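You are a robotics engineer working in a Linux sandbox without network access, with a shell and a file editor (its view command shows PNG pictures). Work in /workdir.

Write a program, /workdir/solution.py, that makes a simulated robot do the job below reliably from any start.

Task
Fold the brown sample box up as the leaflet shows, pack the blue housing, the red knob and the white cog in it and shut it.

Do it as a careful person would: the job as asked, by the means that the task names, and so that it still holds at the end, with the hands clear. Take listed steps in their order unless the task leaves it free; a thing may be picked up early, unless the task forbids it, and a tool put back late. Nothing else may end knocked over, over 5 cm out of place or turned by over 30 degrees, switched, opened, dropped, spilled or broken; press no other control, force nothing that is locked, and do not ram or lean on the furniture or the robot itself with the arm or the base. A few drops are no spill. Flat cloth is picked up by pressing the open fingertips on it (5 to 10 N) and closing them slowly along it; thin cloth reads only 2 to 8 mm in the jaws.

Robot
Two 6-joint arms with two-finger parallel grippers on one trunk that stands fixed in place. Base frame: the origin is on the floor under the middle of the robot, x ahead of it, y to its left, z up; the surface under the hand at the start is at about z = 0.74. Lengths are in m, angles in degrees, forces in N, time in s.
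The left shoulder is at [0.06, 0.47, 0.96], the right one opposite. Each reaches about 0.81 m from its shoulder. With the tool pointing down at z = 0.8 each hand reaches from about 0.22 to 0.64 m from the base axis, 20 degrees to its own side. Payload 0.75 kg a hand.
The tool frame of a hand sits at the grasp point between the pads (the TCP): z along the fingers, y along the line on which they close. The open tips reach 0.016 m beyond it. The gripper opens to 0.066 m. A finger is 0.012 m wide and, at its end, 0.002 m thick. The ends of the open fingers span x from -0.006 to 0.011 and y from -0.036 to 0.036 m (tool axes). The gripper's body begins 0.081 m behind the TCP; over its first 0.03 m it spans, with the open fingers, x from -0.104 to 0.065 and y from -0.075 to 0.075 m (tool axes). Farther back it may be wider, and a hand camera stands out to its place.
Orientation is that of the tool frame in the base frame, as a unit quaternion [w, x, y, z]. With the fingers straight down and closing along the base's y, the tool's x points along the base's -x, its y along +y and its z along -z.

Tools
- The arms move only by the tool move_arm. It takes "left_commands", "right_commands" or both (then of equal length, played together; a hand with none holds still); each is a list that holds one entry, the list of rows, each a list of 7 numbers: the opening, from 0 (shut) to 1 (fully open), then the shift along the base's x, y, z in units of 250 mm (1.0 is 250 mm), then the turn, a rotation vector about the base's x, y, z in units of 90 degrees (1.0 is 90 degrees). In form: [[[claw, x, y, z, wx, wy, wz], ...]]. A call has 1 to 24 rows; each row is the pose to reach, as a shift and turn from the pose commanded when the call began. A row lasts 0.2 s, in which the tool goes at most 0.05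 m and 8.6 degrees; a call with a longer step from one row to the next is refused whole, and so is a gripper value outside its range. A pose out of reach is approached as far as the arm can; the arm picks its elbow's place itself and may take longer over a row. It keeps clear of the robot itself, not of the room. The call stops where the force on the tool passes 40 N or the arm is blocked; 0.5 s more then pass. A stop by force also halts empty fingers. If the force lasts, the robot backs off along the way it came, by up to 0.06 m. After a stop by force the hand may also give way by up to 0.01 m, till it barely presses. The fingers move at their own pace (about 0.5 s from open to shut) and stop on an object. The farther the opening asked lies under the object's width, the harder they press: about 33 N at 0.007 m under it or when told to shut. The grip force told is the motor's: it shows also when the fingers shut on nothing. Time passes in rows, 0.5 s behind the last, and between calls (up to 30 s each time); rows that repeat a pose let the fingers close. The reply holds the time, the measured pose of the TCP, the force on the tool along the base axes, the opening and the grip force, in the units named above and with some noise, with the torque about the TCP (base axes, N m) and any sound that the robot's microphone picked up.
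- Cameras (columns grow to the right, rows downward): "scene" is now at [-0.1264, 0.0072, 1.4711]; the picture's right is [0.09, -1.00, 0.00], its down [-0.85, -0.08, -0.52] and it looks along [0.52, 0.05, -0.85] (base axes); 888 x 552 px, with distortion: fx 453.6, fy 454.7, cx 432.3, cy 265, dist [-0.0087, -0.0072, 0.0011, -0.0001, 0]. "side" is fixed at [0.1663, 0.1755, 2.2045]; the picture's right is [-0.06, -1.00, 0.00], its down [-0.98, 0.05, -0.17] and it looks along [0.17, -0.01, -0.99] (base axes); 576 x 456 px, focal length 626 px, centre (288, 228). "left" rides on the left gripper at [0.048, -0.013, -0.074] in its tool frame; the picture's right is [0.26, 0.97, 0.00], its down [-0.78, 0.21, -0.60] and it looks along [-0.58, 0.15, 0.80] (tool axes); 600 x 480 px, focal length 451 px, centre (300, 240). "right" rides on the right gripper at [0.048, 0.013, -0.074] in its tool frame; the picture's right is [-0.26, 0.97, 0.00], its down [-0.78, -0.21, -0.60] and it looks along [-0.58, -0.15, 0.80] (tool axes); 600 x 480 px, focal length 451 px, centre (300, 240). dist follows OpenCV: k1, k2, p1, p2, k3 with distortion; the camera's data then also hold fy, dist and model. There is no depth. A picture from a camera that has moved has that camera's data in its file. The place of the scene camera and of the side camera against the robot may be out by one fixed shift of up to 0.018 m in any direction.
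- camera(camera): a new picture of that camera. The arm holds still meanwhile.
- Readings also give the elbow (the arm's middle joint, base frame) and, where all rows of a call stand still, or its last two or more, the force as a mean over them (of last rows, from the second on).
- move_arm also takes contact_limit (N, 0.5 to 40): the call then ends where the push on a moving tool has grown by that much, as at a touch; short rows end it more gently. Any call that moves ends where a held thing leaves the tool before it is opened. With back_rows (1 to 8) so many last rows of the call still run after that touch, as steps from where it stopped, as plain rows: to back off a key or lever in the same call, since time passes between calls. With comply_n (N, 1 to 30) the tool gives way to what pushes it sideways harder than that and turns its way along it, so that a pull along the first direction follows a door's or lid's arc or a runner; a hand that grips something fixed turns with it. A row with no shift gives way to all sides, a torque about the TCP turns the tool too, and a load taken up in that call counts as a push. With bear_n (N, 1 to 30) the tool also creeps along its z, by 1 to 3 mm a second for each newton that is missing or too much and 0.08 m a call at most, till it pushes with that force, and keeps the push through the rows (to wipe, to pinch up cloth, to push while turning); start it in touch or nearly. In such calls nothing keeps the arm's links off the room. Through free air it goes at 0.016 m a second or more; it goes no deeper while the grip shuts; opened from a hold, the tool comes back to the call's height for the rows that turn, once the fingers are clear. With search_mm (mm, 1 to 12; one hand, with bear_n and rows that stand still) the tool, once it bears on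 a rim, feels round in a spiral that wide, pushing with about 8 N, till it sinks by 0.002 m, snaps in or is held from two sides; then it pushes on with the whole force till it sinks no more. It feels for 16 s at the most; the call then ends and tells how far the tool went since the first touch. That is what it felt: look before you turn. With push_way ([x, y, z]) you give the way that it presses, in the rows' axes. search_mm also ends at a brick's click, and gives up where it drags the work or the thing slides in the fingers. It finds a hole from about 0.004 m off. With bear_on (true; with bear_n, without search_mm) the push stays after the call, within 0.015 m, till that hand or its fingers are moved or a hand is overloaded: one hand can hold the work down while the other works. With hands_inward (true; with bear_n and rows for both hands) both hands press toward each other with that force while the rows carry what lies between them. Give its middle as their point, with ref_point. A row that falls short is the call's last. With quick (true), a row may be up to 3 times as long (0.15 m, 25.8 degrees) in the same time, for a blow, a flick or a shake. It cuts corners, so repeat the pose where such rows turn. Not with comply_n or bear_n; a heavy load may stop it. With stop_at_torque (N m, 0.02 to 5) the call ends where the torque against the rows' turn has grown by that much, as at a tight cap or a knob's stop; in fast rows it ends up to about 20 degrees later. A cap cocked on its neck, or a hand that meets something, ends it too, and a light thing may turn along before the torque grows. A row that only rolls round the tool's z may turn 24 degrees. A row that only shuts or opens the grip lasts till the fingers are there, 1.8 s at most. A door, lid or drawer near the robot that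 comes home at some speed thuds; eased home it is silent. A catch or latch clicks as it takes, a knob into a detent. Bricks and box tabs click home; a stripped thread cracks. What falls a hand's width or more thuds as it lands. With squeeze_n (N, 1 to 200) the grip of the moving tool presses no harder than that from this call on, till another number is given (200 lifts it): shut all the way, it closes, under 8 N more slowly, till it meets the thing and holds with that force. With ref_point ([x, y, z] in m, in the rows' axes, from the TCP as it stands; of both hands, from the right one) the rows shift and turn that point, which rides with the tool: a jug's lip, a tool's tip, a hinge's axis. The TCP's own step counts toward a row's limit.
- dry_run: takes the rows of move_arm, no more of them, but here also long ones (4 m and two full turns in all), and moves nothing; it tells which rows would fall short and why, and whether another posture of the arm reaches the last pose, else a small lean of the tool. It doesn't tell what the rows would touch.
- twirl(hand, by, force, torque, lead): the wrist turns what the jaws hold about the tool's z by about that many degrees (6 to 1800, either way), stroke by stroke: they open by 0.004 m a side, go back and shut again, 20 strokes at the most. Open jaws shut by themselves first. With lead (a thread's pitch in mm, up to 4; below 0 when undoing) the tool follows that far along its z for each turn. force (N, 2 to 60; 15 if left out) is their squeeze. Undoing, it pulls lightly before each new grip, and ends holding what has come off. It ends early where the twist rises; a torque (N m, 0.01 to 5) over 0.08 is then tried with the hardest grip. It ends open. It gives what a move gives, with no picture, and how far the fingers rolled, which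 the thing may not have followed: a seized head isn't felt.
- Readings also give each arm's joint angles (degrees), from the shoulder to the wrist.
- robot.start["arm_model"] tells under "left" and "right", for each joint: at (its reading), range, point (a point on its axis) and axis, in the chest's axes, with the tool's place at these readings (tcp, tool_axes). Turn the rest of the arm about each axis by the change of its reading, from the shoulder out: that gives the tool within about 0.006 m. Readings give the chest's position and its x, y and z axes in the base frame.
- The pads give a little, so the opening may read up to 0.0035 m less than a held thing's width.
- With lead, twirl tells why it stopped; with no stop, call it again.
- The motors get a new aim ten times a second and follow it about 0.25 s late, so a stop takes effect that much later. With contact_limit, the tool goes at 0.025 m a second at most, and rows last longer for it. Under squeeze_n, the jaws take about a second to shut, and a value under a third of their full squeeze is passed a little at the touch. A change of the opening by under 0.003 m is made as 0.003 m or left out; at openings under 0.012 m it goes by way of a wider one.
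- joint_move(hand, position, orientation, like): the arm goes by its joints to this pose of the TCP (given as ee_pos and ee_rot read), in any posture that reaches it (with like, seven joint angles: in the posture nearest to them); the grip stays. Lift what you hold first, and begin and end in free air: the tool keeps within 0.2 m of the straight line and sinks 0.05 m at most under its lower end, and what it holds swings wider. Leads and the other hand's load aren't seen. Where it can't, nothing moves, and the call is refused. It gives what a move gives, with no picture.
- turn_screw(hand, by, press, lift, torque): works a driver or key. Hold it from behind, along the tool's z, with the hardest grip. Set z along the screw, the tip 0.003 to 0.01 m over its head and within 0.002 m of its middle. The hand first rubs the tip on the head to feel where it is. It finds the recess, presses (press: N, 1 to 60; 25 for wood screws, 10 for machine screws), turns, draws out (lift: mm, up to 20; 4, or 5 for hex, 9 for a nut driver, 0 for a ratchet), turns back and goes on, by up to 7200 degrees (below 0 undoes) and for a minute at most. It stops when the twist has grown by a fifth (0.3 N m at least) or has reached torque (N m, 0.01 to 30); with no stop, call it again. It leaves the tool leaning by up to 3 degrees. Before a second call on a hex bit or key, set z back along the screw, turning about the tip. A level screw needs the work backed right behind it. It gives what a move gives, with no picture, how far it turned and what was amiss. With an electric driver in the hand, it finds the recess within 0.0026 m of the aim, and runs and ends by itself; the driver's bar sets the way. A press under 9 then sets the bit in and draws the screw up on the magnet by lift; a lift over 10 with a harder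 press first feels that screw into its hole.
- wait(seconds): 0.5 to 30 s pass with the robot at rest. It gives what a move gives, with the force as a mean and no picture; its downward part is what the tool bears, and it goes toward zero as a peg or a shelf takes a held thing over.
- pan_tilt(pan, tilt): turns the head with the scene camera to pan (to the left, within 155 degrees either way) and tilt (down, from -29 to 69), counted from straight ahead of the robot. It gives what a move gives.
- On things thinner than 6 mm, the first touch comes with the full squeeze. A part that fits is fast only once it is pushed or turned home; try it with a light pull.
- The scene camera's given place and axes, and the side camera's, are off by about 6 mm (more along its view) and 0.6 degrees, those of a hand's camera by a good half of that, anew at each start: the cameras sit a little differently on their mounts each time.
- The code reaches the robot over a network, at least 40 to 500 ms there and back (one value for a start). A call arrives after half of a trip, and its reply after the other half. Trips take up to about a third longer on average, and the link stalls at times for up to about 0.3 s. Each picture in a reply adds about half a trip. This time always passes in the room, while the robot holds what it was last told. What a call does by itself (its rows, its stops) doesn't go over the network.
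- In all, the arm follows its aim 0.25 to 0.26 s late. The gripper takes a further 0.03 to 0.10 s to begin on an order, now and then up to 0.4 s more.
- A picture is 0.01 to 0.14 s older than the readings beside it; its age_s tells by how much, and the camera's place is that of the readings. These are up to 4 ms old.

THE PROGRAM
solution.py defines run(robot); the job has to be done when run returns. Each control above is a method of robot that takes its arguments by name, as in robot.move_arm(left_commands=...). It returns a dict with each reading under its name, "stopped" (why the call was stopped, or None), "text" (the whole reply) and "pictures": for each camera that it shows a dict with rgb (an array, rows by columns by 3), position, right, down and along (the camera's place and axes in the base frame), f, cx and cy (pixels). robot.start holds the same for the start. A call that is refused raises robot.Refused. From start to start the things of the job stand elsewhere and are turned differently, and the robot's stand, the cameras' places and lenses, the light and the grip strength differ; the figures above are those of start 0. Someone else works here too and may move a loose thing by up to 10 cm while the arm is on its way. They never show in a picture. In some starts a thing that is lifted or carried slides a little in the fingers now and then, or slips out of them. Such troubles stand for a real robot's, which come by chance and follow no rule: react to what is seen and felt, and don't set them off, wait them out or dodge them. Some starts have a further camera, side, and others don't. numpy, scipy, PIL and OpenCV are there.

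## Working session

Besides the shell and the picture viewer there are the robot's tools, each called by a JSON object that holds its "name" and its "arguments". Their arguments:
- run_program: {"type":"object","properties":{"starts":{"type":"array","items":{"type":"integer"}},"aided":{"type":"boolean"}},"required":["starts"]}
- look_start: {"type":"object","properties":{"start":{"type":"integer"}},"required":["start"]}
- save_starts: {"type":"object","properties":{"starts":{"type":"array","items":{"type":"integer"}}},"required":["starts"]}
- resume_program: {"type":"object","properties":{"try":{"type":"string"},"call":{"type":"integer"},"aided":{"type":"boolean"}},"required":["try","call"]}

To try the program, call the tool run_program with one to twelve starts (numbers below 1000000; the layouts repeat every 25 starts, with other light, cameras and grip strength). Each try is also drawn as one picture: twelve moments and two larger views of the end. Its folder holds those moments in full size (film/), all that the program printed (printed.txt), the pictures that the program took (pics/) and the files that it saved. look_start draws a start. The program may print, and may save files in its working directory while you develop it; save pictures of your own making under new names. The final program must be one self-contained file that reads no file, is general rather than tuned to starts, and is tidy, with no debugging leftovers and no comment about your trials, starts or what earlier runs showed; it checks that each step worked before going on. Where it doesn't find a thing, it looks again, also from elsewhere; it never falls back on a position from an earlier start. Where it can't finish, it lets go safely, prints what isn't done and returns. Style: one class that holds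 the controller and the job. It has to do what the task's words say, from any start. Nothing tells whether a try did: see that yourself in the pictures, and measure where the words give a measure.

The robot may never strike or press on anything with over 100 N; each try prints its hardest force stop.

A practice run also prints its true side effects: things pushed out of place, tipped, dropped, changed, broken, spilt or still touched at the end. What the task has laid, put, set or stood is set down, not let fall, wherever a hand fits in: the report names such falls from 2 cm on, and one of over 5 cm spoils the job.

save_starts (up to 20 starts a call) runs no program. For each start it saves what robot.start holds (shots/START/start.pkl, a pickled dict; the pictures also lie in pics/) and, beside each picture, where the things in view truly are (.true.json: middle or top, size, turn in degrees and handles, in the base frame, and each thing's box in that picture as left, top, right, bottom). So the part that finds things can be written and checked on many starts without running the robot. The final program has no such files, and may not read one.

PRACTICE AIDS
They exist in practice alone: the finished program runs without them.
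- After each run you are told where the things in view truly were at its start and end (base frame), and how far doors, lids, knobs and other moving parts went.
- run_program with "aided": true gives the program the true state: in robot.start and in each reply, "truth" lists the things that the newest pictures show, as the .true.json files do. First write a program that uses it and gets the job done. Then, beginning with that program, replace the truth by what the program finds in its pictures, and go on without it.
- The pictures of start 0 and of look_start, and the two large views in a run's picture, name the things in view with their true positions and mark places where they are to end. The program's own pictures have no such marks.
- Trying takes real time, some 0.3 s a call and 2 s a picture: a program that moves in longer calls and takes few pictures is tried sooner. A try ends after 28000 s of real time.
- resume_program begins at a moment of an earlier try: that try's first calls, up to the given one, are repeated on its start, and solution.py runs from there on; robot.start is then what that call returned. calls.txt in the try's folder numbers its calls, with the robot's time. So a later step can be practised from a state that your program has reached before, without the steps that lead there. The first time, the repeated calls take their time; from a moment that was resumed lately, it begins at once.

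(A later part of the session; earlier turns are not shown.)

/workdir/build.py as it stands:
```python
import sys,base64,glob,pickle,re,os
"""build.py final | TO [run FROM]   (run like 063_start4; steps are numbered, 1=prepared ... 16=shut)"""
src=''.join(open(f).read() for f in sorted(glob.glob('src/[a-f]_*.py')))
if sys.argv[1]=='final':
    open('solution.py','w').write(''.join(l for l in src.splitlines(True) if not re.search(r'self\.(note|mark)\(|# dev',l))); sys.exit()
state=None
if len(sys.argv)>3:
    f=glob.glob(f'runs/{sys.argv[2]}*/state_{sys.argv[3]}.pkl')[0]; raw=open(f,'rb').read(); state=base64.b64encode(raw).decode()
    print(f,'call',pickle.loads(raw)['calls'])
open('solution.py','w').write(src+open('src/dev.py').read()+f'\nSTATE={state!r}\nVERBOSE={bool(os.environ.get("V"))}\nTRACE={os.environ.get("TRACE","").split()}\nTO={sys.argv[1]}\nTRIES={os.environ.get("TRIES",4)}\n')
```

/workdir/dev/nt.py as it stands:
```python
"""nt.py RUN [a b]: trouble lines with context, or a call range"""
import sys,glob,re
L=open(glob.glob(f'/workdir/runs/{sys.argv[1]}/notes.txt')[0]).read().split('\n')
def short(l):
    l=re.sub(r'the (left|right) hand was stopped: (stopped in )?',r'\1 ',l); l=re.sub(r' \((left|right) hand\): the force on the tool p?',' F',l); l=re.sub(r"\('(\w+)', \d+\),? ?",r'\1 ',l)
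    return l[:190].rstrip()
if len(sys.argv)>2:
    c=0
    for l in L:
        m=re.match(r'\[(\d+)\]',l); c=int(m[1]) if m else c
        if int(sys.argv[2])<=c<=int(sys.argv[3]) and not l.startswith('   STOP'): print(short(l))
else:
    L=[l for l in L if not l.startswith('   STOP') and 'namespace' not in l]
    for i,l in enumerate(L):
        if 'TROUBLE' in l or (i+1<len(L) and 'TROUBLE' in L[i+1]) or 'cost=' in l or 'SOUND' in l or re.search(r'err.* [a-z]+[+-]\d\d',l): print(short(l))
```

```bash
cd /workdir; mv dev/nt.py dev/ns.py; rm -rf dev/__pycache__; time (V=1 python3 dev/fake.py 9 > /tmp/f1.txt 2>&1 & python3 dev/fake.py 2 > /tmp/f2.txt 2>&1; wait); tail -n 45 /tmp/f1.txt | cut -c1-130 | grep -v "^=="; tail -12 /tmp/f2.txt | cut -c1-150
```

```text
    transfer right turn=0 spin=0 lean=0 cost=9.3e-19
    moved knob [ 0.49 -0.36] [ 0.5  -0.42]
    slide_box left right side alon=0 side=-1 lean=0 shar=1 flex=0 cost=0.0341
    w left side=1 lean=0 cost=0.942 | right turn=40 lean=35 roll=0 base u=0 v=30 cost=0.65
    w left side=1 lean=20 cost=2.39 | right turn=40 lean=45 roll=0 base u=0 v=108 cost=1.44
    w right side=-1 lean=0 cost=0.942 | left turn=-40 lean=35 roll=0 base u=0 v=-30 cost=0.671
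    w right side=-1 lean=20 cost=2.39 | left turn=-40 lean=45 roll=0 base u=0 v=-108 cost=1.44
    reach_edge left side=1 alon=0 lean=-8 ramp=-12 cost=0.0804 | right turn=20 lean=25 roll=45 base u=0 v=-20 cost=0.845
    reach_edge left side=1 alon=0 lean=-8 ramp=-45 tilt=-45 cost=0.0956 | right turn=0 lean=15 roll=0 base u=-15 v=55 cost=1.12
    fold_front left side=1 alon=0 lean=0 cost=0.0662 | right turn=40 lean=35 roll=45 base u=0 v=55 cost=0.855
    slide_box left right side alon=0 side=-1 lean=0 shar=1 flex=0 cost=0.0405
    reach_edge right side=-1 alon=245 lean=-35 ramp=-7 cost=1.14 | left turn=0 lean=25 roll=0 lid u=50 v=230 cost=1.27
    reach_edge right side=1 alon=245 lean=-35 ramp=-7 tilt=0 cost=1.11 | left turn=0 lean=25 roll=0 lid u=30 v=210 cost=0.874
    reach_edge left side=-1 alon=200 lean=-15 ramp=-7 cost=0.554 | right turn=40 lean=25 roll=0 lid u=-50 v=210 cost=1.07
    reach_edge left side=-1 alon=200 lean=-25 ramp=-7 tilt=0 cost=1.09 | right turn=60 lean=45 roll=45 lid u=30 v=250 cost=1.4
    reach_edge right side=-1 alon=0 lean=8 ramp=-12 cost=0.0766 | left turn=0 lean=25 roll=0 lid u=0 v=170 cost=0.678
    reach_edge right side=-1 alon=0 lean=8 ramp=-14 tilt=-15 cost=0.0785 | left turn=-20 lean=25 roll=-45 lid u=0 v=150 cost=0.911
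    slide_box left right side alon=0 side=-1 lean=0 shar=1 flex=0 cost=0.0405
    raise_lid right alon=25 side=-1 lean=0 goal=56 cost=0.773
    grip_front left alon=-30 side=1 heig=0.024 lean=30 cost=0.981
    swing_lid right turn=0 roll=45 cost=0.522
    grip_front left alon=45 side=1 heig=0.024 lean=40 cost=1.65
    transfer left turn=0 spin=0 lean=10 cost=0.36
    transfer right turn=60 spin=-40 lean=20 cost=1.2
    transfer right turn=60 spin=-20 lean=30 cost=2.07
    swing_lid right turn=0 roll=0 cost=0.144
    grip_front left alon=55 side=1 heig=0.032 lean=40 cost=1.86
    tuck_flap left side=-1 cost=0.0575
    tuck_flap right lean=55 roll=90 cost=0.0536
The box is folded, packed and shut.
   slides 4 rows 691.2 cpu 151
START 2 [0.38 0.04] 155 front 0.24 right -0.58 leaf [0.67 0.01]
    moved cog [ 0.48 -0.19] [ 0.42 -0.42]
The box is folded, packed and shut.
   slides 4 rows 677.8000000000001 cpu 139
real	2m31.860s
user	4m1.073s
sys	0m0.480s
```

```bash
cd /workdir; sed -i "s|^def say(\*a):.*|def say(*a): open('notes.txt','a').write(' '.join(map(str,a))+'\\\\n')|" src/dev.py; grep -n "^def say" src/dev.py; V=1 TRIES=4 python3 build.py 99 067_start1 11
```

```text
6:def say(*a): open('notes.txt','a').write(' '.join(map(str,a))+'\n')
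runs/067_start1/state_11.pkl call 534
```

{"name": "resume_program", "arguments": {"try": "067_start1", "call": 534, "aided": true}}

```text
start 1: the program ran to its end; ended at 1639 s after 326 calls; force stops 2, the hardest at 50 N; side effects: none; picture: runs/068_start1/film.png
truly, at the start (base frame, m): brown sample box middle [0.462, -0.085, 0.741], turned -2.0 degrees; blue housing middle [0.407, 0.352, 0.75], turned -175.0 degrees; brown sample box inside top [0.462, -0.084, 0.743], turned -2.0 degrees; red knob middle [0.304, -0.275, 0.75], turned 104.0 degrees; white cog middle [0.641, -0.3, 0.75], turned 158.0 degrees; brown sample box left back ear middle [0.348, 0.027, 0.741], turned to 0.0 degrees (shut 90.0, open 0.0); brown sample box left lid wing middle [0.363, 0.134, 0.741], turned to 0.0 degrees (shut 90.0, open 0.0); brown sample box back wall middle [0.466, 0.023, 0.741], turned to -0.0 degrees (shut 90.0, open 0.0); brown sample box lid middle [0.471, 0.126, 0.741], turned to 0.0 degrees (shut 90.0, open 0.0); brown sample box left side middle [0.344, -0.08, 0.741], turned to 0.0 degrees (shut 90.0, open 0.0); brown sample box inner wall middle [0.455, -0.253, 0.741], turned to -0.0 degrees (shut 90.0, open 0.0); brown sample box wall top middle [0.456, -0.223, 0.741], turned to -0.0 degrees (shut 90.0, open 0.0); brown sample box left front ear middle [0.34, -0.188, 0.741], turned to -0.0 degrees (shut 90.0, open 0.0); brown sample box front wall middle [0.458, -0.193, 0.741], turned to -0.0 degrees (shut 90.0, open 0.0); brown sample box lid flap middle [0.475, 0.224, 0.741], turned to 0.0 degrees (shut 90.0, open 0.0); brown sample box right lid wing middle [0.578, 0.125, 0.741], turned to 0.0 degrees (shut 90.0, open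 0.0)
truly, at the end (base frame, m): brown sample box middle [0.341, -0.106, 0.741], turned -94.0 degrees; blue housing middle [0.395, -0.31, 0.75], turned 66.0 degrees; brown sample box inside top [0.343, -0.106, 0.743], turned -94.0 degrees; red knob middle [0.379, 0.172, 0.75], turned 105.0 degrees; white cog middle [0.322, -0.058, 0.753], turned 139.0 degrees; brown sample box right lid wing middle [0.435, -0.196, 0.855], turned to 101.5 degrees (shut 90.0, open 0.0); brown sample box right side middle [0.334, -0.197, 0.768], turned to 89.8 degrees (shut 90.0, open 0.0); spacer tube middle [0.325, -0.757, 0.828], turned -90.0 degrees; brown sample box right front ear middle [0.258, -0.162, 0.768], turned to 89.6 degrees (shut 90.0, open 0.0); brown sample box lid flap middle [0.441, -0.113, 0.941], turned to 54.8 degrees (shut 90.0, open 0.0); brown sample box right back ear middle [0.416, -0.174, 0.768], turned to 86.3 degrees (shut 90.0, open 0.0); trimmed frame middle [0.517, -0.726, 0.815], turned 179.0 degrees; spacer tube middle [0.325, -0.817, 0.828], turned -90.0 degrees; brown sample box lid middle [0.461, -0.115, 0.852], turned to 50.9 degrees (shut 90.0, open 0.0); brown sample box wall top middle [0.263, -0.1, 0.795], turned to 82.1 degrees (shut 90.0, open 0.0); peg board middle [0.325, -0.787, 0.76], turned -90.0 degrees
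truly, parts that move: brown sample box left back ear turns from 90 (shut) to 0 (open) degrees: 0 at the start, -71 to 146.9 on the way, 88 at the end; brown sample box left lid wing turns from 90 (shut) to 0 (open) degrees: 0 at the start, 0 to 156.8 on the way, 92 at the end; brown sample box back wall turns from 90 (shut) to 0 (open) degrees: -0 at the start, -1.1 to 90.5 on the way, 40.1 at the end; brown sample box lid turns from 90 (shut) to 0 (open) degrees: 0 at the start, -0.5 to 86.9 on the way, 50.9 at the end; brown sample box left side turns from 90 (shut) to 0 (open) degrees: 0 at the start, 0 to 158.7 on the way, 91.3 at the end; brown sample box inner wall turns from 90 (shut) to 0 (open) degrees: -0 at the start, -0.1 to 117.6 on the way, 97 at the end; brown sample box wall top turns from 90 (shut) to 0 (open) degrees: -0 at the start, -0 to 98.2 on the way, 82.1 at the end; brown sample box left front ear turns from 90 (shut) to 0 (open) degrees: -0 at the start, -71 to 147.3 on the way, 89.6 at the end
```

```bash
cd /workdir; python3 dev/ns.py $(ls runs | tail -1) 0 9999 | cut -c1-140 | grep -v " look .*w0.0[0-7]"
```

```text
    slide_box right left side alon=0 side=1 lean=0 shar=1 flex=0 cost=0.04
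[542] clamped r:e-1,-2,0 F5,6,-1 w2 @391,-137,0
[547] survey @376,-33,0 err 6,3,-0.4  w0.02
    raise_lid left alon=-25 side=1 lean=15 goal=56 cost=0.724
    grip_front right alon=30 side=-1 heig=0.024 lean=-30 cost=0.981
[555] clamped r:e-2,-0,-3 F-2,-4,3 w8 @376,-35,-1
[563] clamped l:e-1,-0,-1 F-5,0,6 w2 r:e-2,-0,-3 F-2,-5,4 w8 fl=44 @376,-35,-1
[564] peak l:e1,3,1 F-7,11,-3 w2 r:e-2,-1,-3 F-2,-4,5 w8 lid=13 fl=35 @376,-36,-1 t1
[573] survey bw=22 lid=-0 fl=42 lbe=86 rbe=86 @374,-34,0 err 5,2,0.1  w0.01
    swing_lid left turn=0 roll=0 cost=1.03
    grip_front right alon=30 side=1 heig=0.024 lean=-30 cost=1.06
[578] clamped r:e2,1,0 F-3,-5,3 w9 @374,-33,0
[583] lid l:e2,4,-1 F-8,8,1 w0 r:e4,-2,1 F-3,-5,3 w8 lid=18 @376,-35,0
[583] peak l:e2,4,-1 F-8,8,1 w0 r:e4,-2,1 F-3,-5,3 w8 @376,-35,0
[593] survey bw=42 lid=6 @376,-35,0 err 5,2,0.4  w0.01
== 12 [593] raise the back wall
    transfer left turn=0 spin=0 lean=10 cost=1.8
[602] floor 1 l:e2,2,1 F-4,2,15 w66 @376,-35,0
[604] gripped l:e3,2,2 F2,-1,-0 w44 @376,-35,0
[611] set down l:e-2,3,1 F10,-14,-8 w44 @376,-35,0
   item housing left [ 14. -11.] [0.37 0.01 0.75]
[616] survey @376,-35,0 err 5,3,0.3  w0.06
== 13 [616] pack the housing
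    transfer right turn=0 spin=0 lean=0 cost=0.287
[626] floor -2 r:e-2,-1,-2 F4,0,9 w66 @376,-35,0
[628] gripped r:e-2,1,1 F3,1,-2 w32 @376,-35,0
[635] set down r:e-3,-2,-1 F-5,-7,8 w32 @376,-35,0
[640] survey @376,-35,0 err 5,2,0.5  w0.06
== 14 [640] pack the knob
    transfer right turn=0 spin=40 lean=20 cost=0.774
[649] floor -2 r:e-1,-0,-2 F1,-2,9 w64 @376,-35,0
[651] gripped r:e3,1,2 F5,1,2 w40 @376,-35,0
[658] set down r:e-1,-0,-1 F-8,-9,5 w40 @376,-35,0
   item cog right None [ 0.33 -0.07  0.75]
[663] survey @376,-35,0 err 5,2,0.5  w0.08
== 15 [663] pack the cog
    swing_lid left turn=0 roll=0 cost=0.15
    grip_front right alon=-55 side=-1 heig=0.032 lean=-40 cost=3.21
[666] look r:e0,0,0 F-1,-8,2 w41 @376,-35,0 err 5,3,0.1  w0.14
[669] clamped r:e1,-1,-0 F3,9,-1 w9 @376,-35,1
[674] lid l:e5,1,8 F-8,13,5 w0 r:e2,-3,-1 F2,5,-1 w9 wt=79 iw=102 bw=88 lid=43 fl=31 @380,-39,-2
    tuck_flap right side=1 cost=0.0571
    tuck_flap left lean=55 roll=-90 cost=0.0532
[687] backed l:e-0,-1,2 F-5,5,4 w0 r:e-1,0,-1 F-8,-6,3 w52 lid=64 fl=53 @380,-39,-2
[690] tuck l:e1,-0,1 F-8,9,5 w0 r:e-2,1,-2 F11,8,-2 w52 bw=85 lid=71 fl=72 @380,-39,-2
[692] tuck l:e2,-1,1 F-4,8,4 w0 r:e-2,2,-1 F8,5,-0 w52 fl=91 @380,-39,-2
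[694] tuck l:e1,-1,2 F-4,9,5 w0 r:e-2,4,1 F-7,-12,4 w52 fl=113 @380,-40,-2
[696] tuck l:e-0,-3,2 F-5,8,5 w0 r:e-3,5,2 F9,6,-3 w52 lid=74 fl=118 @379,-40,-2
[698] tuck l:e-2,-4,2 F-5,7,4 w0 r:e-4,6,1 F2,-1,5 w52 bw=88 lid=77 @379,-40,-2
[700] eased l:e1,-1,1 F-5,3,5 w0 r:e-2,2,-3 F-7,-8,3 w66 bw=90 fl=67 @378,-38,-2
[701] peak l:e1,-1,1 F-5,4,6 w0 r:e-3,1,-1 F-2,1,11 w66 lid=87 fl=33 @378,-38,-2
[703] free l:e1,-1,1 F-4,4,5 w0 r:e-2,2,-1 F1,2,-6 w66 bw=85 lid=67 fl=50 @378,-40,-2
[708] survey lid=50 @378,-40,-2 err 6,3,0.5 bw-28 lid-12 fl+29 rbe-6 w0.09
    swing_lid left turn=0 roll=0 cost=0.125
    grip_front right alon=-55 side=-1 heig=0.032 lean=-40 cost=1.58
[712] look r:e-0,-0,0 F0,1,-7 w40 lbe=87 @378,-40,-2 err 6,1,1.0 bw-28 lid-12 fl+29 rbe-6 w0.16
[716] clamped r:e-0,1,1 F2,4,-2 w9 bw=49 rbe=87 @377,-41,-1
[721] lid l:e22,9,27 F-11,19,18 w0 r:e10,-8,1 F4,0,0 w9 lid=59 lbe=99 lw=89 @395,-55,-7 t3
    tuck_flap right side=1 cost=0.0577
    tuck_flap left lean=55 roll=-90 cost=0.0506
[729] look l:e18,-0,24 F0,3,12 w0 r:e3,-1,3 F-2,-7,9 w52 wt=77 bw=77 lid=56 fl=91 lbe=118 lw=96 rbe=89 @395,-86,-8 err -11,47,7.0 wt+5 iw-4 
[729] TROUBLE the box is not as it was seen <swing_lid tuck_flap approach> l:e18,-0,24 F0,3,12 w0 r:e3,-1,3 F-2,-7,9 w52 @395,-86,-8
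   item housing scene None [ 0.4  -0.05  0.75]
[739] survey bw=64 lid=52 fl=62 lbe=89 lw=92 @395,-86,-8 err -8,22,84.6 wt+5 iw-4 bw+18 lid+17 fl+17 w0.13
    slide_box right left side alon=-40 side=1 lean=40 shar=1 flex=0 cost=1.88
[744] look r:e1,-0,1 F-14,-8,1 w41 rbe=87 @395,-86,-8 err -8,20,84.9 wt+5 iw-4 bw+18 lid+17 fl+17 w0.19
[748] clamped r:e-0,0,2 F2,1,0 w9 bw=51 @397,-90,-11
[754] survey bw=48 lid=51 @366,-59,-89 err 132,5,97.3 wt+5 iw-4 bw+33 lid+21 fl+16 rbe-6 w0.16
    transfer right turn=0 spin=40 lean=30 cost=1.86
[763] floor -3 r:e-0,1,-3 F-3,-4,7 w65 bw=46 lid=48 @366,-59,-89
[765] gripped r:e0,1,-2 F3,4,-1 w44 @366,-59,-89
[772] set down r:e2,-1,-1 F-5,-1,7 w44 bw=44 lid=43 fl=53 @366,-59,-89
   item housing right None [ 0.4  -0.31  0.75]
[777] survey @366,-59,-89 err 122,5,99.3 wt+5 iw-4 bw+40 lid+27 fl+24 rbe-6 w0.11
    transfer left turn=0 spin=65 lean=30 cost=1.24
   item knob left [  7. -11.] [ 0.34 -0.1   0.75]
[786] floor 6 l:e8,-1,6 F4,-2,13 w65 wt=82 iw=98 bw=42 @353,-66,-95
[788] gripped l:e-8,1,-4 F5,-10,-0 w27 @343,-64,-97
[795] set down l:e-0,0,-1 F-5,4,7 w27 @343,-64,-97
   item knob left None [0.38 0.17 0.75]
[800] survey @343,-64,-97 err 115,-7,104.5 bw+38 lid+24 fl+23 w0.13
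    transfer left turn=30 spin=0 lean=10 cost=0.661
[806] TROUBLE  row 2 (left):  49 N  <make_room transfer settle go> l:e0,0,0 F1,-3,3 w66 @359,-86,-97
[812] survey @359,-86,-97 err 79,-7,101.5 bw+37 lid+20 fl+20 rbe-4 w0.13
    transfer left turn=30 spin=20 lean=20 cost=1.02
[818] TROUBLE  row 2 (left):  50 N  <make_room transfer settle go> l:e0,0,0 F1,-1,3 w66 @348,-109,-93
[824] survey @348,-109,-93 err 80,-13,89.6 bw+33 lid+17 fl+19 w0.11
    transfer right turn=-60 spin=-65 lean=30 cost=2.1
   item cog right None [ 0.33 -0.06  0.76]
[829] TROUBLE the cog is not where it was seen <make_room transfer> r:e-0,-0,1 F4,11,-2 w66 @347,-109,-94 t5
[834] survey @340,-109,-94 err 73,-12,91.9 bw+31 lid+16 fl+18 w0.10
    transfer left turn=30 spin=40 lean=40 cost=4.16
[835] SHORT  can: row 22 (row 22: the arm would meet the robot's body; short by 0.034 m and 0.0 degrees) l:e-5,7,12 F-1,-1,5 w66 @340,-109,-
[836] SHORT  can: row 1 (row 1: the arm would meet the robot's body; short by 0.01 m and 2.0 degrees) l:e-2,8,5 F-3,8,6 w66 @342,-109,-94
[837] SHORT  can: row 1 (row 1: the arm would meet the robot's body; short by 0.01 m and 2.0 degrees) l:e-2,8,5 F-2,7,5 w66 @342,-109,-94
   item cog left None [ 0.32 -0.06  0.75]
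[838] TROUBLE the cog is not where it was seen <make_room transfer> l:e-2,8,5 F-2,7,5 w66 @342,-109,-94
[843] survey @342,-109,-94 err 69,-11,91.6 bw+31 lid+14 fl+16 w0.10
    transfer left turn=30 spin=40 lean=40 cost=7.7
[845] SHORT  can: row 1 (row 1: the arm would meet the robot's body; short by 0.014 m and 2.0 degrees) l:e-4,9,8 F-0,-2,5 w66 @342,-109,-94
[846] SHORT  can: row 1 (row 1: the arm would meet the robot's body; short by 0.013 m and 2.0 degrees) l:e-4,9,8 F-0,-2,5 w66 @342,-109,-94
   item cog left None [ 0.32 -0.06  0.75]
[847] TROUBLE the cog is not where it was seen <make_room transfer> l:e-4,9,8 F-0,-2,5 w66 @342,-109,-94
[852] survey @342,-109,-94 err 67,-12,90.9 bw+31 lid+13 fl+14 w0.10
    slide_box right right side alon=-40 side=1 lean=-30 shar=1 flex=0 cost=4.43
[856] look r:e1,1,2 F1,1,-5 w40 bw=21 lid=83 fl=55 lbe=87 @342,-107,-94 t3 err 67,-14,90.9 bw+51 lid-26 fl+12 w0.24
[856] TROUBLE the box is not as it was seen <slide_box approach> r:e1,1,2 F1,1,-5 w40 @342,-107,-94 t3
PRINT Not done: shut the lid.
```

```bash
cd /workdir && ls && wc -l src/*.py && cat src/a_head.py
```

```text
build.py
dev
last.sh
pics
runs
shots
solution.py
src
src_v2_pinch
src_v3_shut
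src_v4
src_v5
start0
v
  295 src/a_head.py
  316 src/b_image.py
  213 src/c_motion.py
  134 src/d_see.py
   88 src/dev.py
  586 src/e_skill.py
  199 src/f_job.py
 1831 total
"""Folds the sample box, packs the housing, the knob and the cog, and shuts the lid."""
import re
from functools import partial
from itertools import product
from types import SimpleNamespace

import cv2
import numpy as np
from scipy.ndimage import map_coordinates
from scipy.spatial.transform import Rotation

HANDS = ('left', 'right')
OTHER = {'left': 'right', 'right': 'left'}
RAD, MM = np.pi / 180, 0.001
UP, NONE = np.array([0, 0, 1.0]), np.zeros(3)
TABLE = 0.74
CARD = 0.003
OPEN = 0.066
TIP = 0.016
DECK = (0.17, 0.83)
STATIONS = {'flat': (0.38, -0.04, 0.11), 'near side': (0.41, -0.04, 0.165), 'far side': (0.355, -0.04, 0.11),
            'front': (0.36, 0, 0.11), 'wings': (0.402, -0.14, 0.148), 'lid': (0.38, -0.03, 0.11)}


def discs(*levels):
    """Points round a turned part, from (diameter, height over its middle) in mm."""
    angles = np.arange(16) * np.pi / 8
    return np.array([(d / 2 * np.cos(a), d / 2 * np.sin(a), z) for d, z in levels for a in angles]) * MM


ITEMS = {'housing': SimpleNamespace(width=0.044, radius=0.04, grip=0.004, place=(0, 32),
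                                    shape=np.array(list(product((-33, 33), (-22, 22), (-10, 10)))) * MM),
         'knob': SimpleNamespace(width=0.032, radius=0.021, grip=0.007, place=(42, -27),
                                 shape=discs((40, -10), (40, -6), (30, 10))),
         'cog': SimpleNamespace(width=0.041, radius=0.021, grip=0.002, place=(-42, -27),
                                shape=discs((41, -10), (41, 0), (16, 10)))}


# ---------------------------------------------------------------- geometry

def unit(v):
    return np.asarray(v, float) / np.linalg.norm(v)


def wrap(a):
    return (a + np.pi) % (2 * np.pi) - np.pi


def rot(v):
    return cv2.Rodrigues(np.asarray(v, float))[0]


def rotvec(R):
    return Rotation.from_matrix(R).as_rotvec()


def rot_z(a):
    c, s = np.cos(a), np.sin(a)
    return np.array([[c, -s, 0], [s, c, 0], [0, 0, 1]])


def rot_y(a):
    c, s = np.cos(a), np.sin(a)
    return np.array([[c, 0, s], [0, 1, 0], [-s, 0, c]])


def frame(z, y):
    """Tool axes with the fingers along z, closing as nearly along y as can be."""
    z = unit(z)
    y = unit(y - z * (y @ z))
    return np.column_stack([np.cross(y, z), y, z])


def aim(heading, lean, roll=0):
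    """Tool axes that point down, leaning towards a heading (all in degrees)."""
    return rot_z(heading * RAD) @ rot_y(np.pi - lean * RAD) @ rot_z(roll * RAD)


def across(out, axis, side, lean, tilt):
    """Tool axes with the jaws across a crease, leaning along it and tilted about it."""
    return rot(axis * tilt * RAD) @ frame(axis * np.tan(lean * RAD) - UP, out * side)


def tip_at(point, R, y=0.0):
    """The TCP that puts the lowest corner of the fingertip at tool y on a point."""
    x = np.interp(R[2, 0], [-0.05, 0.05], [0.0063, -0.0042])
    return point - R @ np.array([x, y, TIP])


def between(stages, parts):
    stages = np.array(stages, float)
    return [a + (b - a) * i / parts for a, b in zip(stages, stages[1:]) for i in range(parts)] + [stages[-1]]


def over(x):
    return np.maximum(x, 0) ** 2


# ---------------------------------------------------------------- the arms

UPPER, FORE, HAND, BEND = 0.30594, 0.3, 0.2, np.arctan2(0.06, 0.3)
STIFFNESS = np.array([80, 265, 250, 72, 140, 10.4])
MOST_GIVE = 0.068
STICTION = np.array([0.07, 0.32, 0.22, 0.17, 0.22, 0.18]) * RAD
DRAG = np.array([0, 0.78, 0.81, 0, 0, 0]) * RAD
SAG = np.array([0, 1.64, 1.78, 8.3, 4.7, 0]) * RAD
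BODY = np.array([(x, y, -92, 14) for x in (-13, 13) for y in range(-63, 64, 21)]
                + [(54, 13, -80, 13), (-85, 0, -120, 32), (-45, 0, -115, 20)]
                + [(0, 0, -130, 30), (0, 0, -165, 30), (0, 0, -200, 36)]) * MM
FINGER = np.array([(1, 2, 9, 6), (2, 5, -5, 8), (3, 9, -25, 12), (6, 12, -48, 15), (14, 13, -68, 20)]) * MM


def forward(arm, q, jacobian=False):
    H = rot_z(q[0])
    F = H @ rot_y(q[1] + q[2])
    G = F @ rot_z(q[3])
    R = G @ rot_y(q[4]) @ rot_z(q[5])
    elbow = arm.shoulder + UPPER * H @ rot_y(q[1] + BEND)[:, 2]
    wrist = elbow + FORE * F[:, 2]
    p = wrist + HAND * R[:, 2]
    if not jacobian:
        return p, R
    axes = np.array([UP, H[:, 1], H[:, 1], F[:, 2], G[:, 1], R[:, 2]])
    points = np.array([arm.shoulder, arm.shoulder, elbow, wrist, wrist, wrist])
    return np.vstack([np.cross(axes, p - points).T, axes.T])


def inverse(arm, p, R):
    w = p - HAND * R[:, 2] - arm.shoulder
    span = min(np.linalg.norm(w), UPPER + FORE - 1e-4)
    b = np.arccos((span ** 2 - UPPER ** 2 - FORE ** 2) / (2 * UPPER * FORE))
    q0 = np.arctan2(w[1], w[0])
    q1 = np.arctan2(np.hypot(*w[:2]), w[2]) - np.arctan2(FORE * np.sin(b), UPPER + FORE * np.cos(b)) - BEND
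    M = (rot_z(q0) @ rot_y(q1 + b + BEND)).T @ R
    return np.array([q0, q1, b + BEND, np.arctan2(M[1, 2], M[0, 2]), np.arccos(np.clip(M[2, 2], -1, 1)),
                     np.arctan2(M[2, 1], -M[2, 0])])


def yielding(arm, q, push):
    """How far the joints give under a push at the hand's point of contact."""
    jacobian, R = forward(arm, q, True), forward(arm, q)[1]
    give = jacobian.T @ np.r_[push, np.cross(R @ arm.at, push)] / STIFFNESS
    return give / max(np.linalg.norm(jacobian[:3] @ give) / MOST_GIVE, 1)


def strain(arm, p, R):
    """How awkward a pose is for an arm: under 1 is comfortable, over 3 is out of the question."""
    q = inverse(arm, p, R) / RAD
    span = np.linalg.norm(p - HAND * R[:, 2] - arm.shoulder)
    excess = [(span - 0.53) / 0.035, (0.24 - span) / 0.04, (q[1] - 52) / 9, (abs(q[3]) - 110) / 30,
              (32 - q[4]) / 10, (q[4] - 108) / 9, (abs(q[5]) - 135) / 20, (abs(q[5]) - 158) / 4]
    return over(np.array(excess)).sum() + abs(q[5]) / 900


def hand_balls(arm, p, R, width):
    """Balls (x, y, z, radius) that cover a hand and its forearm; the first four are its fingertips."""
    fingers = np.stack([FINGER + [0, width / 2, 0, 0]] * 2, 1) * [[1, 1, 1, 1], [1, -1, 1, 1]]
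    balls = np.vstack([fingers.reshape(-1, 4), BODY * [1, arm.sign, 1, 1]])
    balls[:, :3] = balls[:, :3] @ R.T + p
    q = inverse(arm, p, R)
    back = -(rot_z(q[0]) @ rot_y(q[1] + q[2]))[:, 2]
    wrist = p - HAND * R[:, 2]
    return np.vstack([balls, [[*(wrist + back * d), r] for d, r in ((.05, .04), (.1, .04), (.16, .03), (.22, .03))]])


def ball_gap(a, b):
    if not len(b):
        return np.full(len(a), 1.0)
    return (np.linalg.norm(a[:, None, :3] - b[None, :, :3], axis=2) - a[:, None, 3] - b[None, :, 3]).min(1)


# ---------------------------------------------------------------- the blank

def rectangle(u0, u1, v0, v1):
    return [(u0, v0), (u1, v0), (u1, v1), (u0, v1)]


def blank_panels():
    """name: (parent, outline, a point of the crease, its axis), flat, in mm; v runs towards the lid."""
    panels = {
        'base': (None, rectangle(-91.5, 91.5, -81.6, 81.6), None, None),
        'front wall': ('base', rectangle(-91.5, 91.5, -134.8, -81.6), (0, -81.6), (-1, 0)),
        'wall top': ('front wall', rectangle(-89, 89, -141.6, -134.8), (0, -134.8), (-1, 0)),
        'inner wall': ('wall top', [(85.5, -191), (88.5, -141.6), (-88.5, -141.6), (-85.5, -191)], (0, -141.6), (-1, 0)),
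        'back wall': ('base', rectangle(-90, 90, 81.6, 134.5), (0, 81.6), (1, 0)),
        'lid': ('back wall', rectangle(-87, 87, 134.5, 287.5), (0, 134.5), (1, 0)),
        'lid flap': ('lid', [(82, 287.5), (70, 331), (-70, 331), (-82, 287.5)], (0, 287.5), (1, 0))}
    ear = [(93, 78.2), (143, 78.2), (143, 118), (133, 137), (93, 137)]
    wing = [(87, 139), (98, 143), (110, 153), (122, 170), (132, 189), (132, 262), (87, 279)]
    for name, s in (('left ', -1), ('right ', 1)):
        def mirrored(outline, t=1):
            return [(u * s, v * t) for u, v in outline][::s * t]
        panels[name + 'side'] = ('base', mirrored(rectangle(91.5, 144.5, -78.2, 78.2)), (91.5 * s, 0), (0, -s))
        panels[name + 'front ear'] = (name + 'side', mirrored(ear, -1), (0, -78.2), (-1, 0))
        panels[name + 'back ear'] = (name + 'side', mirrored(ear), (0, 78.2), (1, 0))
        panels[name + 'lid wing'] = ('lid', mirrored(wing), (87 * s, 0), (0, -s))
    return panels


def edge_lines(outline):
    """Outward normals and offsets of a convex outline, padded to seven."""
    d = np.roll(outline, -1, 0) - outline
    normals = np.c_[d[:, 1], -d[:, 0]] / np.linalg.norm(d, axis=1)[:, None]
    return np.resize(np.c_[normals, (outline * normals).sum(1)], (7, 3))


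PANELS = blank_panels()
NAMES = list(PANELS)
INDEX = {name: i for i, name in enumerate(NAMES)}
OUTLINES = [np.array(PANELS[name][1]) * MM for name in NAMES]
LINES = np.array([edge_lines(outline) for outline in OUTLINES])
FRONT = ('front wall', 'wall top', 'inner wall')
SIDES, WINGS = ('left side', 'right side'), ('left lid wing', 'right lid wing')
EARS = ('left front ear', 'right front ear', 'left back ear', 'right back ear')
LOCKED = dict(zip(FRONT + SIDES + EARS[:2], (90, 82, 98, 89.5, 89.5, 90, 90)))
SIDE = SimpleNamespace(length=53, spots=(0, -20, 20, -40, 40, -60, 60), hold=('base', range(-50, 51, 20), range(-60, 61, 20)))
WING = SimpleNamespace(length=45, spots=(230, 245, 215, 200), hold=('lid', range(-50, 51, 20), range(150, 271, 20)))
FLAPS = {'left side': SIDE, 'right side': SIDE, 'left lid wing': WING, 'right lid wing': WING,
         'inner wall': SimpleNamespace(length=49.4, spots=(0, 15, -15), hold=('base', (-15, 0, 15), (-20, 10, 35, 55))),
         'lid flap': SimpleNamespace(length=43.5, spots=(0, 25, -25, 45, -45),
                                     hold=('lid', (-45, -25, 0, 25, 45), (150, 170, 190, 210)))}
MIDDLE, GYRATION, PLANE = 0.061j, 0.165, np.array([1, 1j, 0])
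POSE, ANGLES, SHAPE = slice(0, 3), slice(3, 17), slice(0, 17)
JOINTS = {'left': slice(17, 23), 'right': slice(23, 29)}
HEAD = slice(29, 35)


def slot(name):
    """Where the state holds the angle of a panel's crease."""
    return 2 + INDEX[name]


def bent(x, angles):
    """A copy of the state with some creases at other angles (degrees)."""
    x = x.copy()
    for name, angle in angles.items():
        x[slot(name)] = angle * RAD
    return x


def set_angle(peak):
    """The angle to which a crease springs back from a fold (degrees)."""
    return max(0.65 * (min(peak, 150) - 12), 0)


def panel_frames(x):
    """For each panel the turn and the shift that take its flat coordinates to the base frame."""
    turns, shifts = [rot_z(x[2])], [np.array([x[0], x[1], TABLE + CARD / 2])]
    for name in NAMES[1:]:
        parent, _, point, axis = PANELS[name]
        R, t = turns[INDEX[parent]], shifts[INDEX[parent]]
        fold, c = rot(np.array([*axis, 0]) * x[slot(name)]), np.array([*point, 0]) * MM
        turns.append(R @ fold)
        shifts.append(t + R @ (c - fold @ c))
    return np.array(turns), np.array(shifts)


def on_panel(x, name, u, v, z=0.0):
    """Where a point of a panel (flat coordinates, mm) is."""
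    turns, shifts = panel_frames(x)
    return turns[INDEX[name]] @ np.array([u, v, z]) * MM + shifts[INDEX[name]]


def crease(x, name, along):
    """A point of a panel's crease, the way from there to its edge, its outer normal and the crease's axis."""
    _, _, point, axis = PANELS[name]
    turns, shifts = panel_frames(x)
    R, axis = turns[INDEX[name]], np.array([*axis, 0.0])
    c = (np.array([*point, 0]) + np.abs(axis) * along) * MM
    return R @ c + shifts[INDEX[name]], R @ np.cross(UP, axis), -R[:, 2], R @ axis


def placed(pose, point):
    """Where points of the flat blank lie on the table; both are complex numbers."""
    return pose[..., 0] + 1j * pose[..., 1] + point * np.exp(1j * pose[..., 2])


def pushed(pose, point, way, length):
    """The pose of the flat blank after a finger has shifted a point of it so far by pushing one way."""
    lever = point - MIDDLE
    spin = (np.conj(lever) * way).imag / GYRATION ** 2
    time = length / np.abs(way + 1j * spin * lever)
    centre = placed(pose, MIDDLE * (1 - np.exp(1j * spin * time)) + way * time * np.exp(0.5j * spin * time))
    return np.stack([centre.real, centre.imag, pose[..., 2] + spin * time], -1)


def flat_depth(xy):
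    """How far points (panels x points x 2) lie outside each panel's outline."""
    return (np.einsum('pnk,pek->pne', xy, LINES[:, :, :2]) - LINES[:, None, :, 2]).max(2)


def card_gap(frames, balls):
    local = np.einsum('pnj,pjk->pnk', balls[None, :, :3] - frames[1][:, None], frames[0])
    distance = np.hypot(np.maximum(flat_depth(local[..., :2]), 0), local[..., 2])
    return distance.min(0) - CARD / 2 - balls[:, 3]
```

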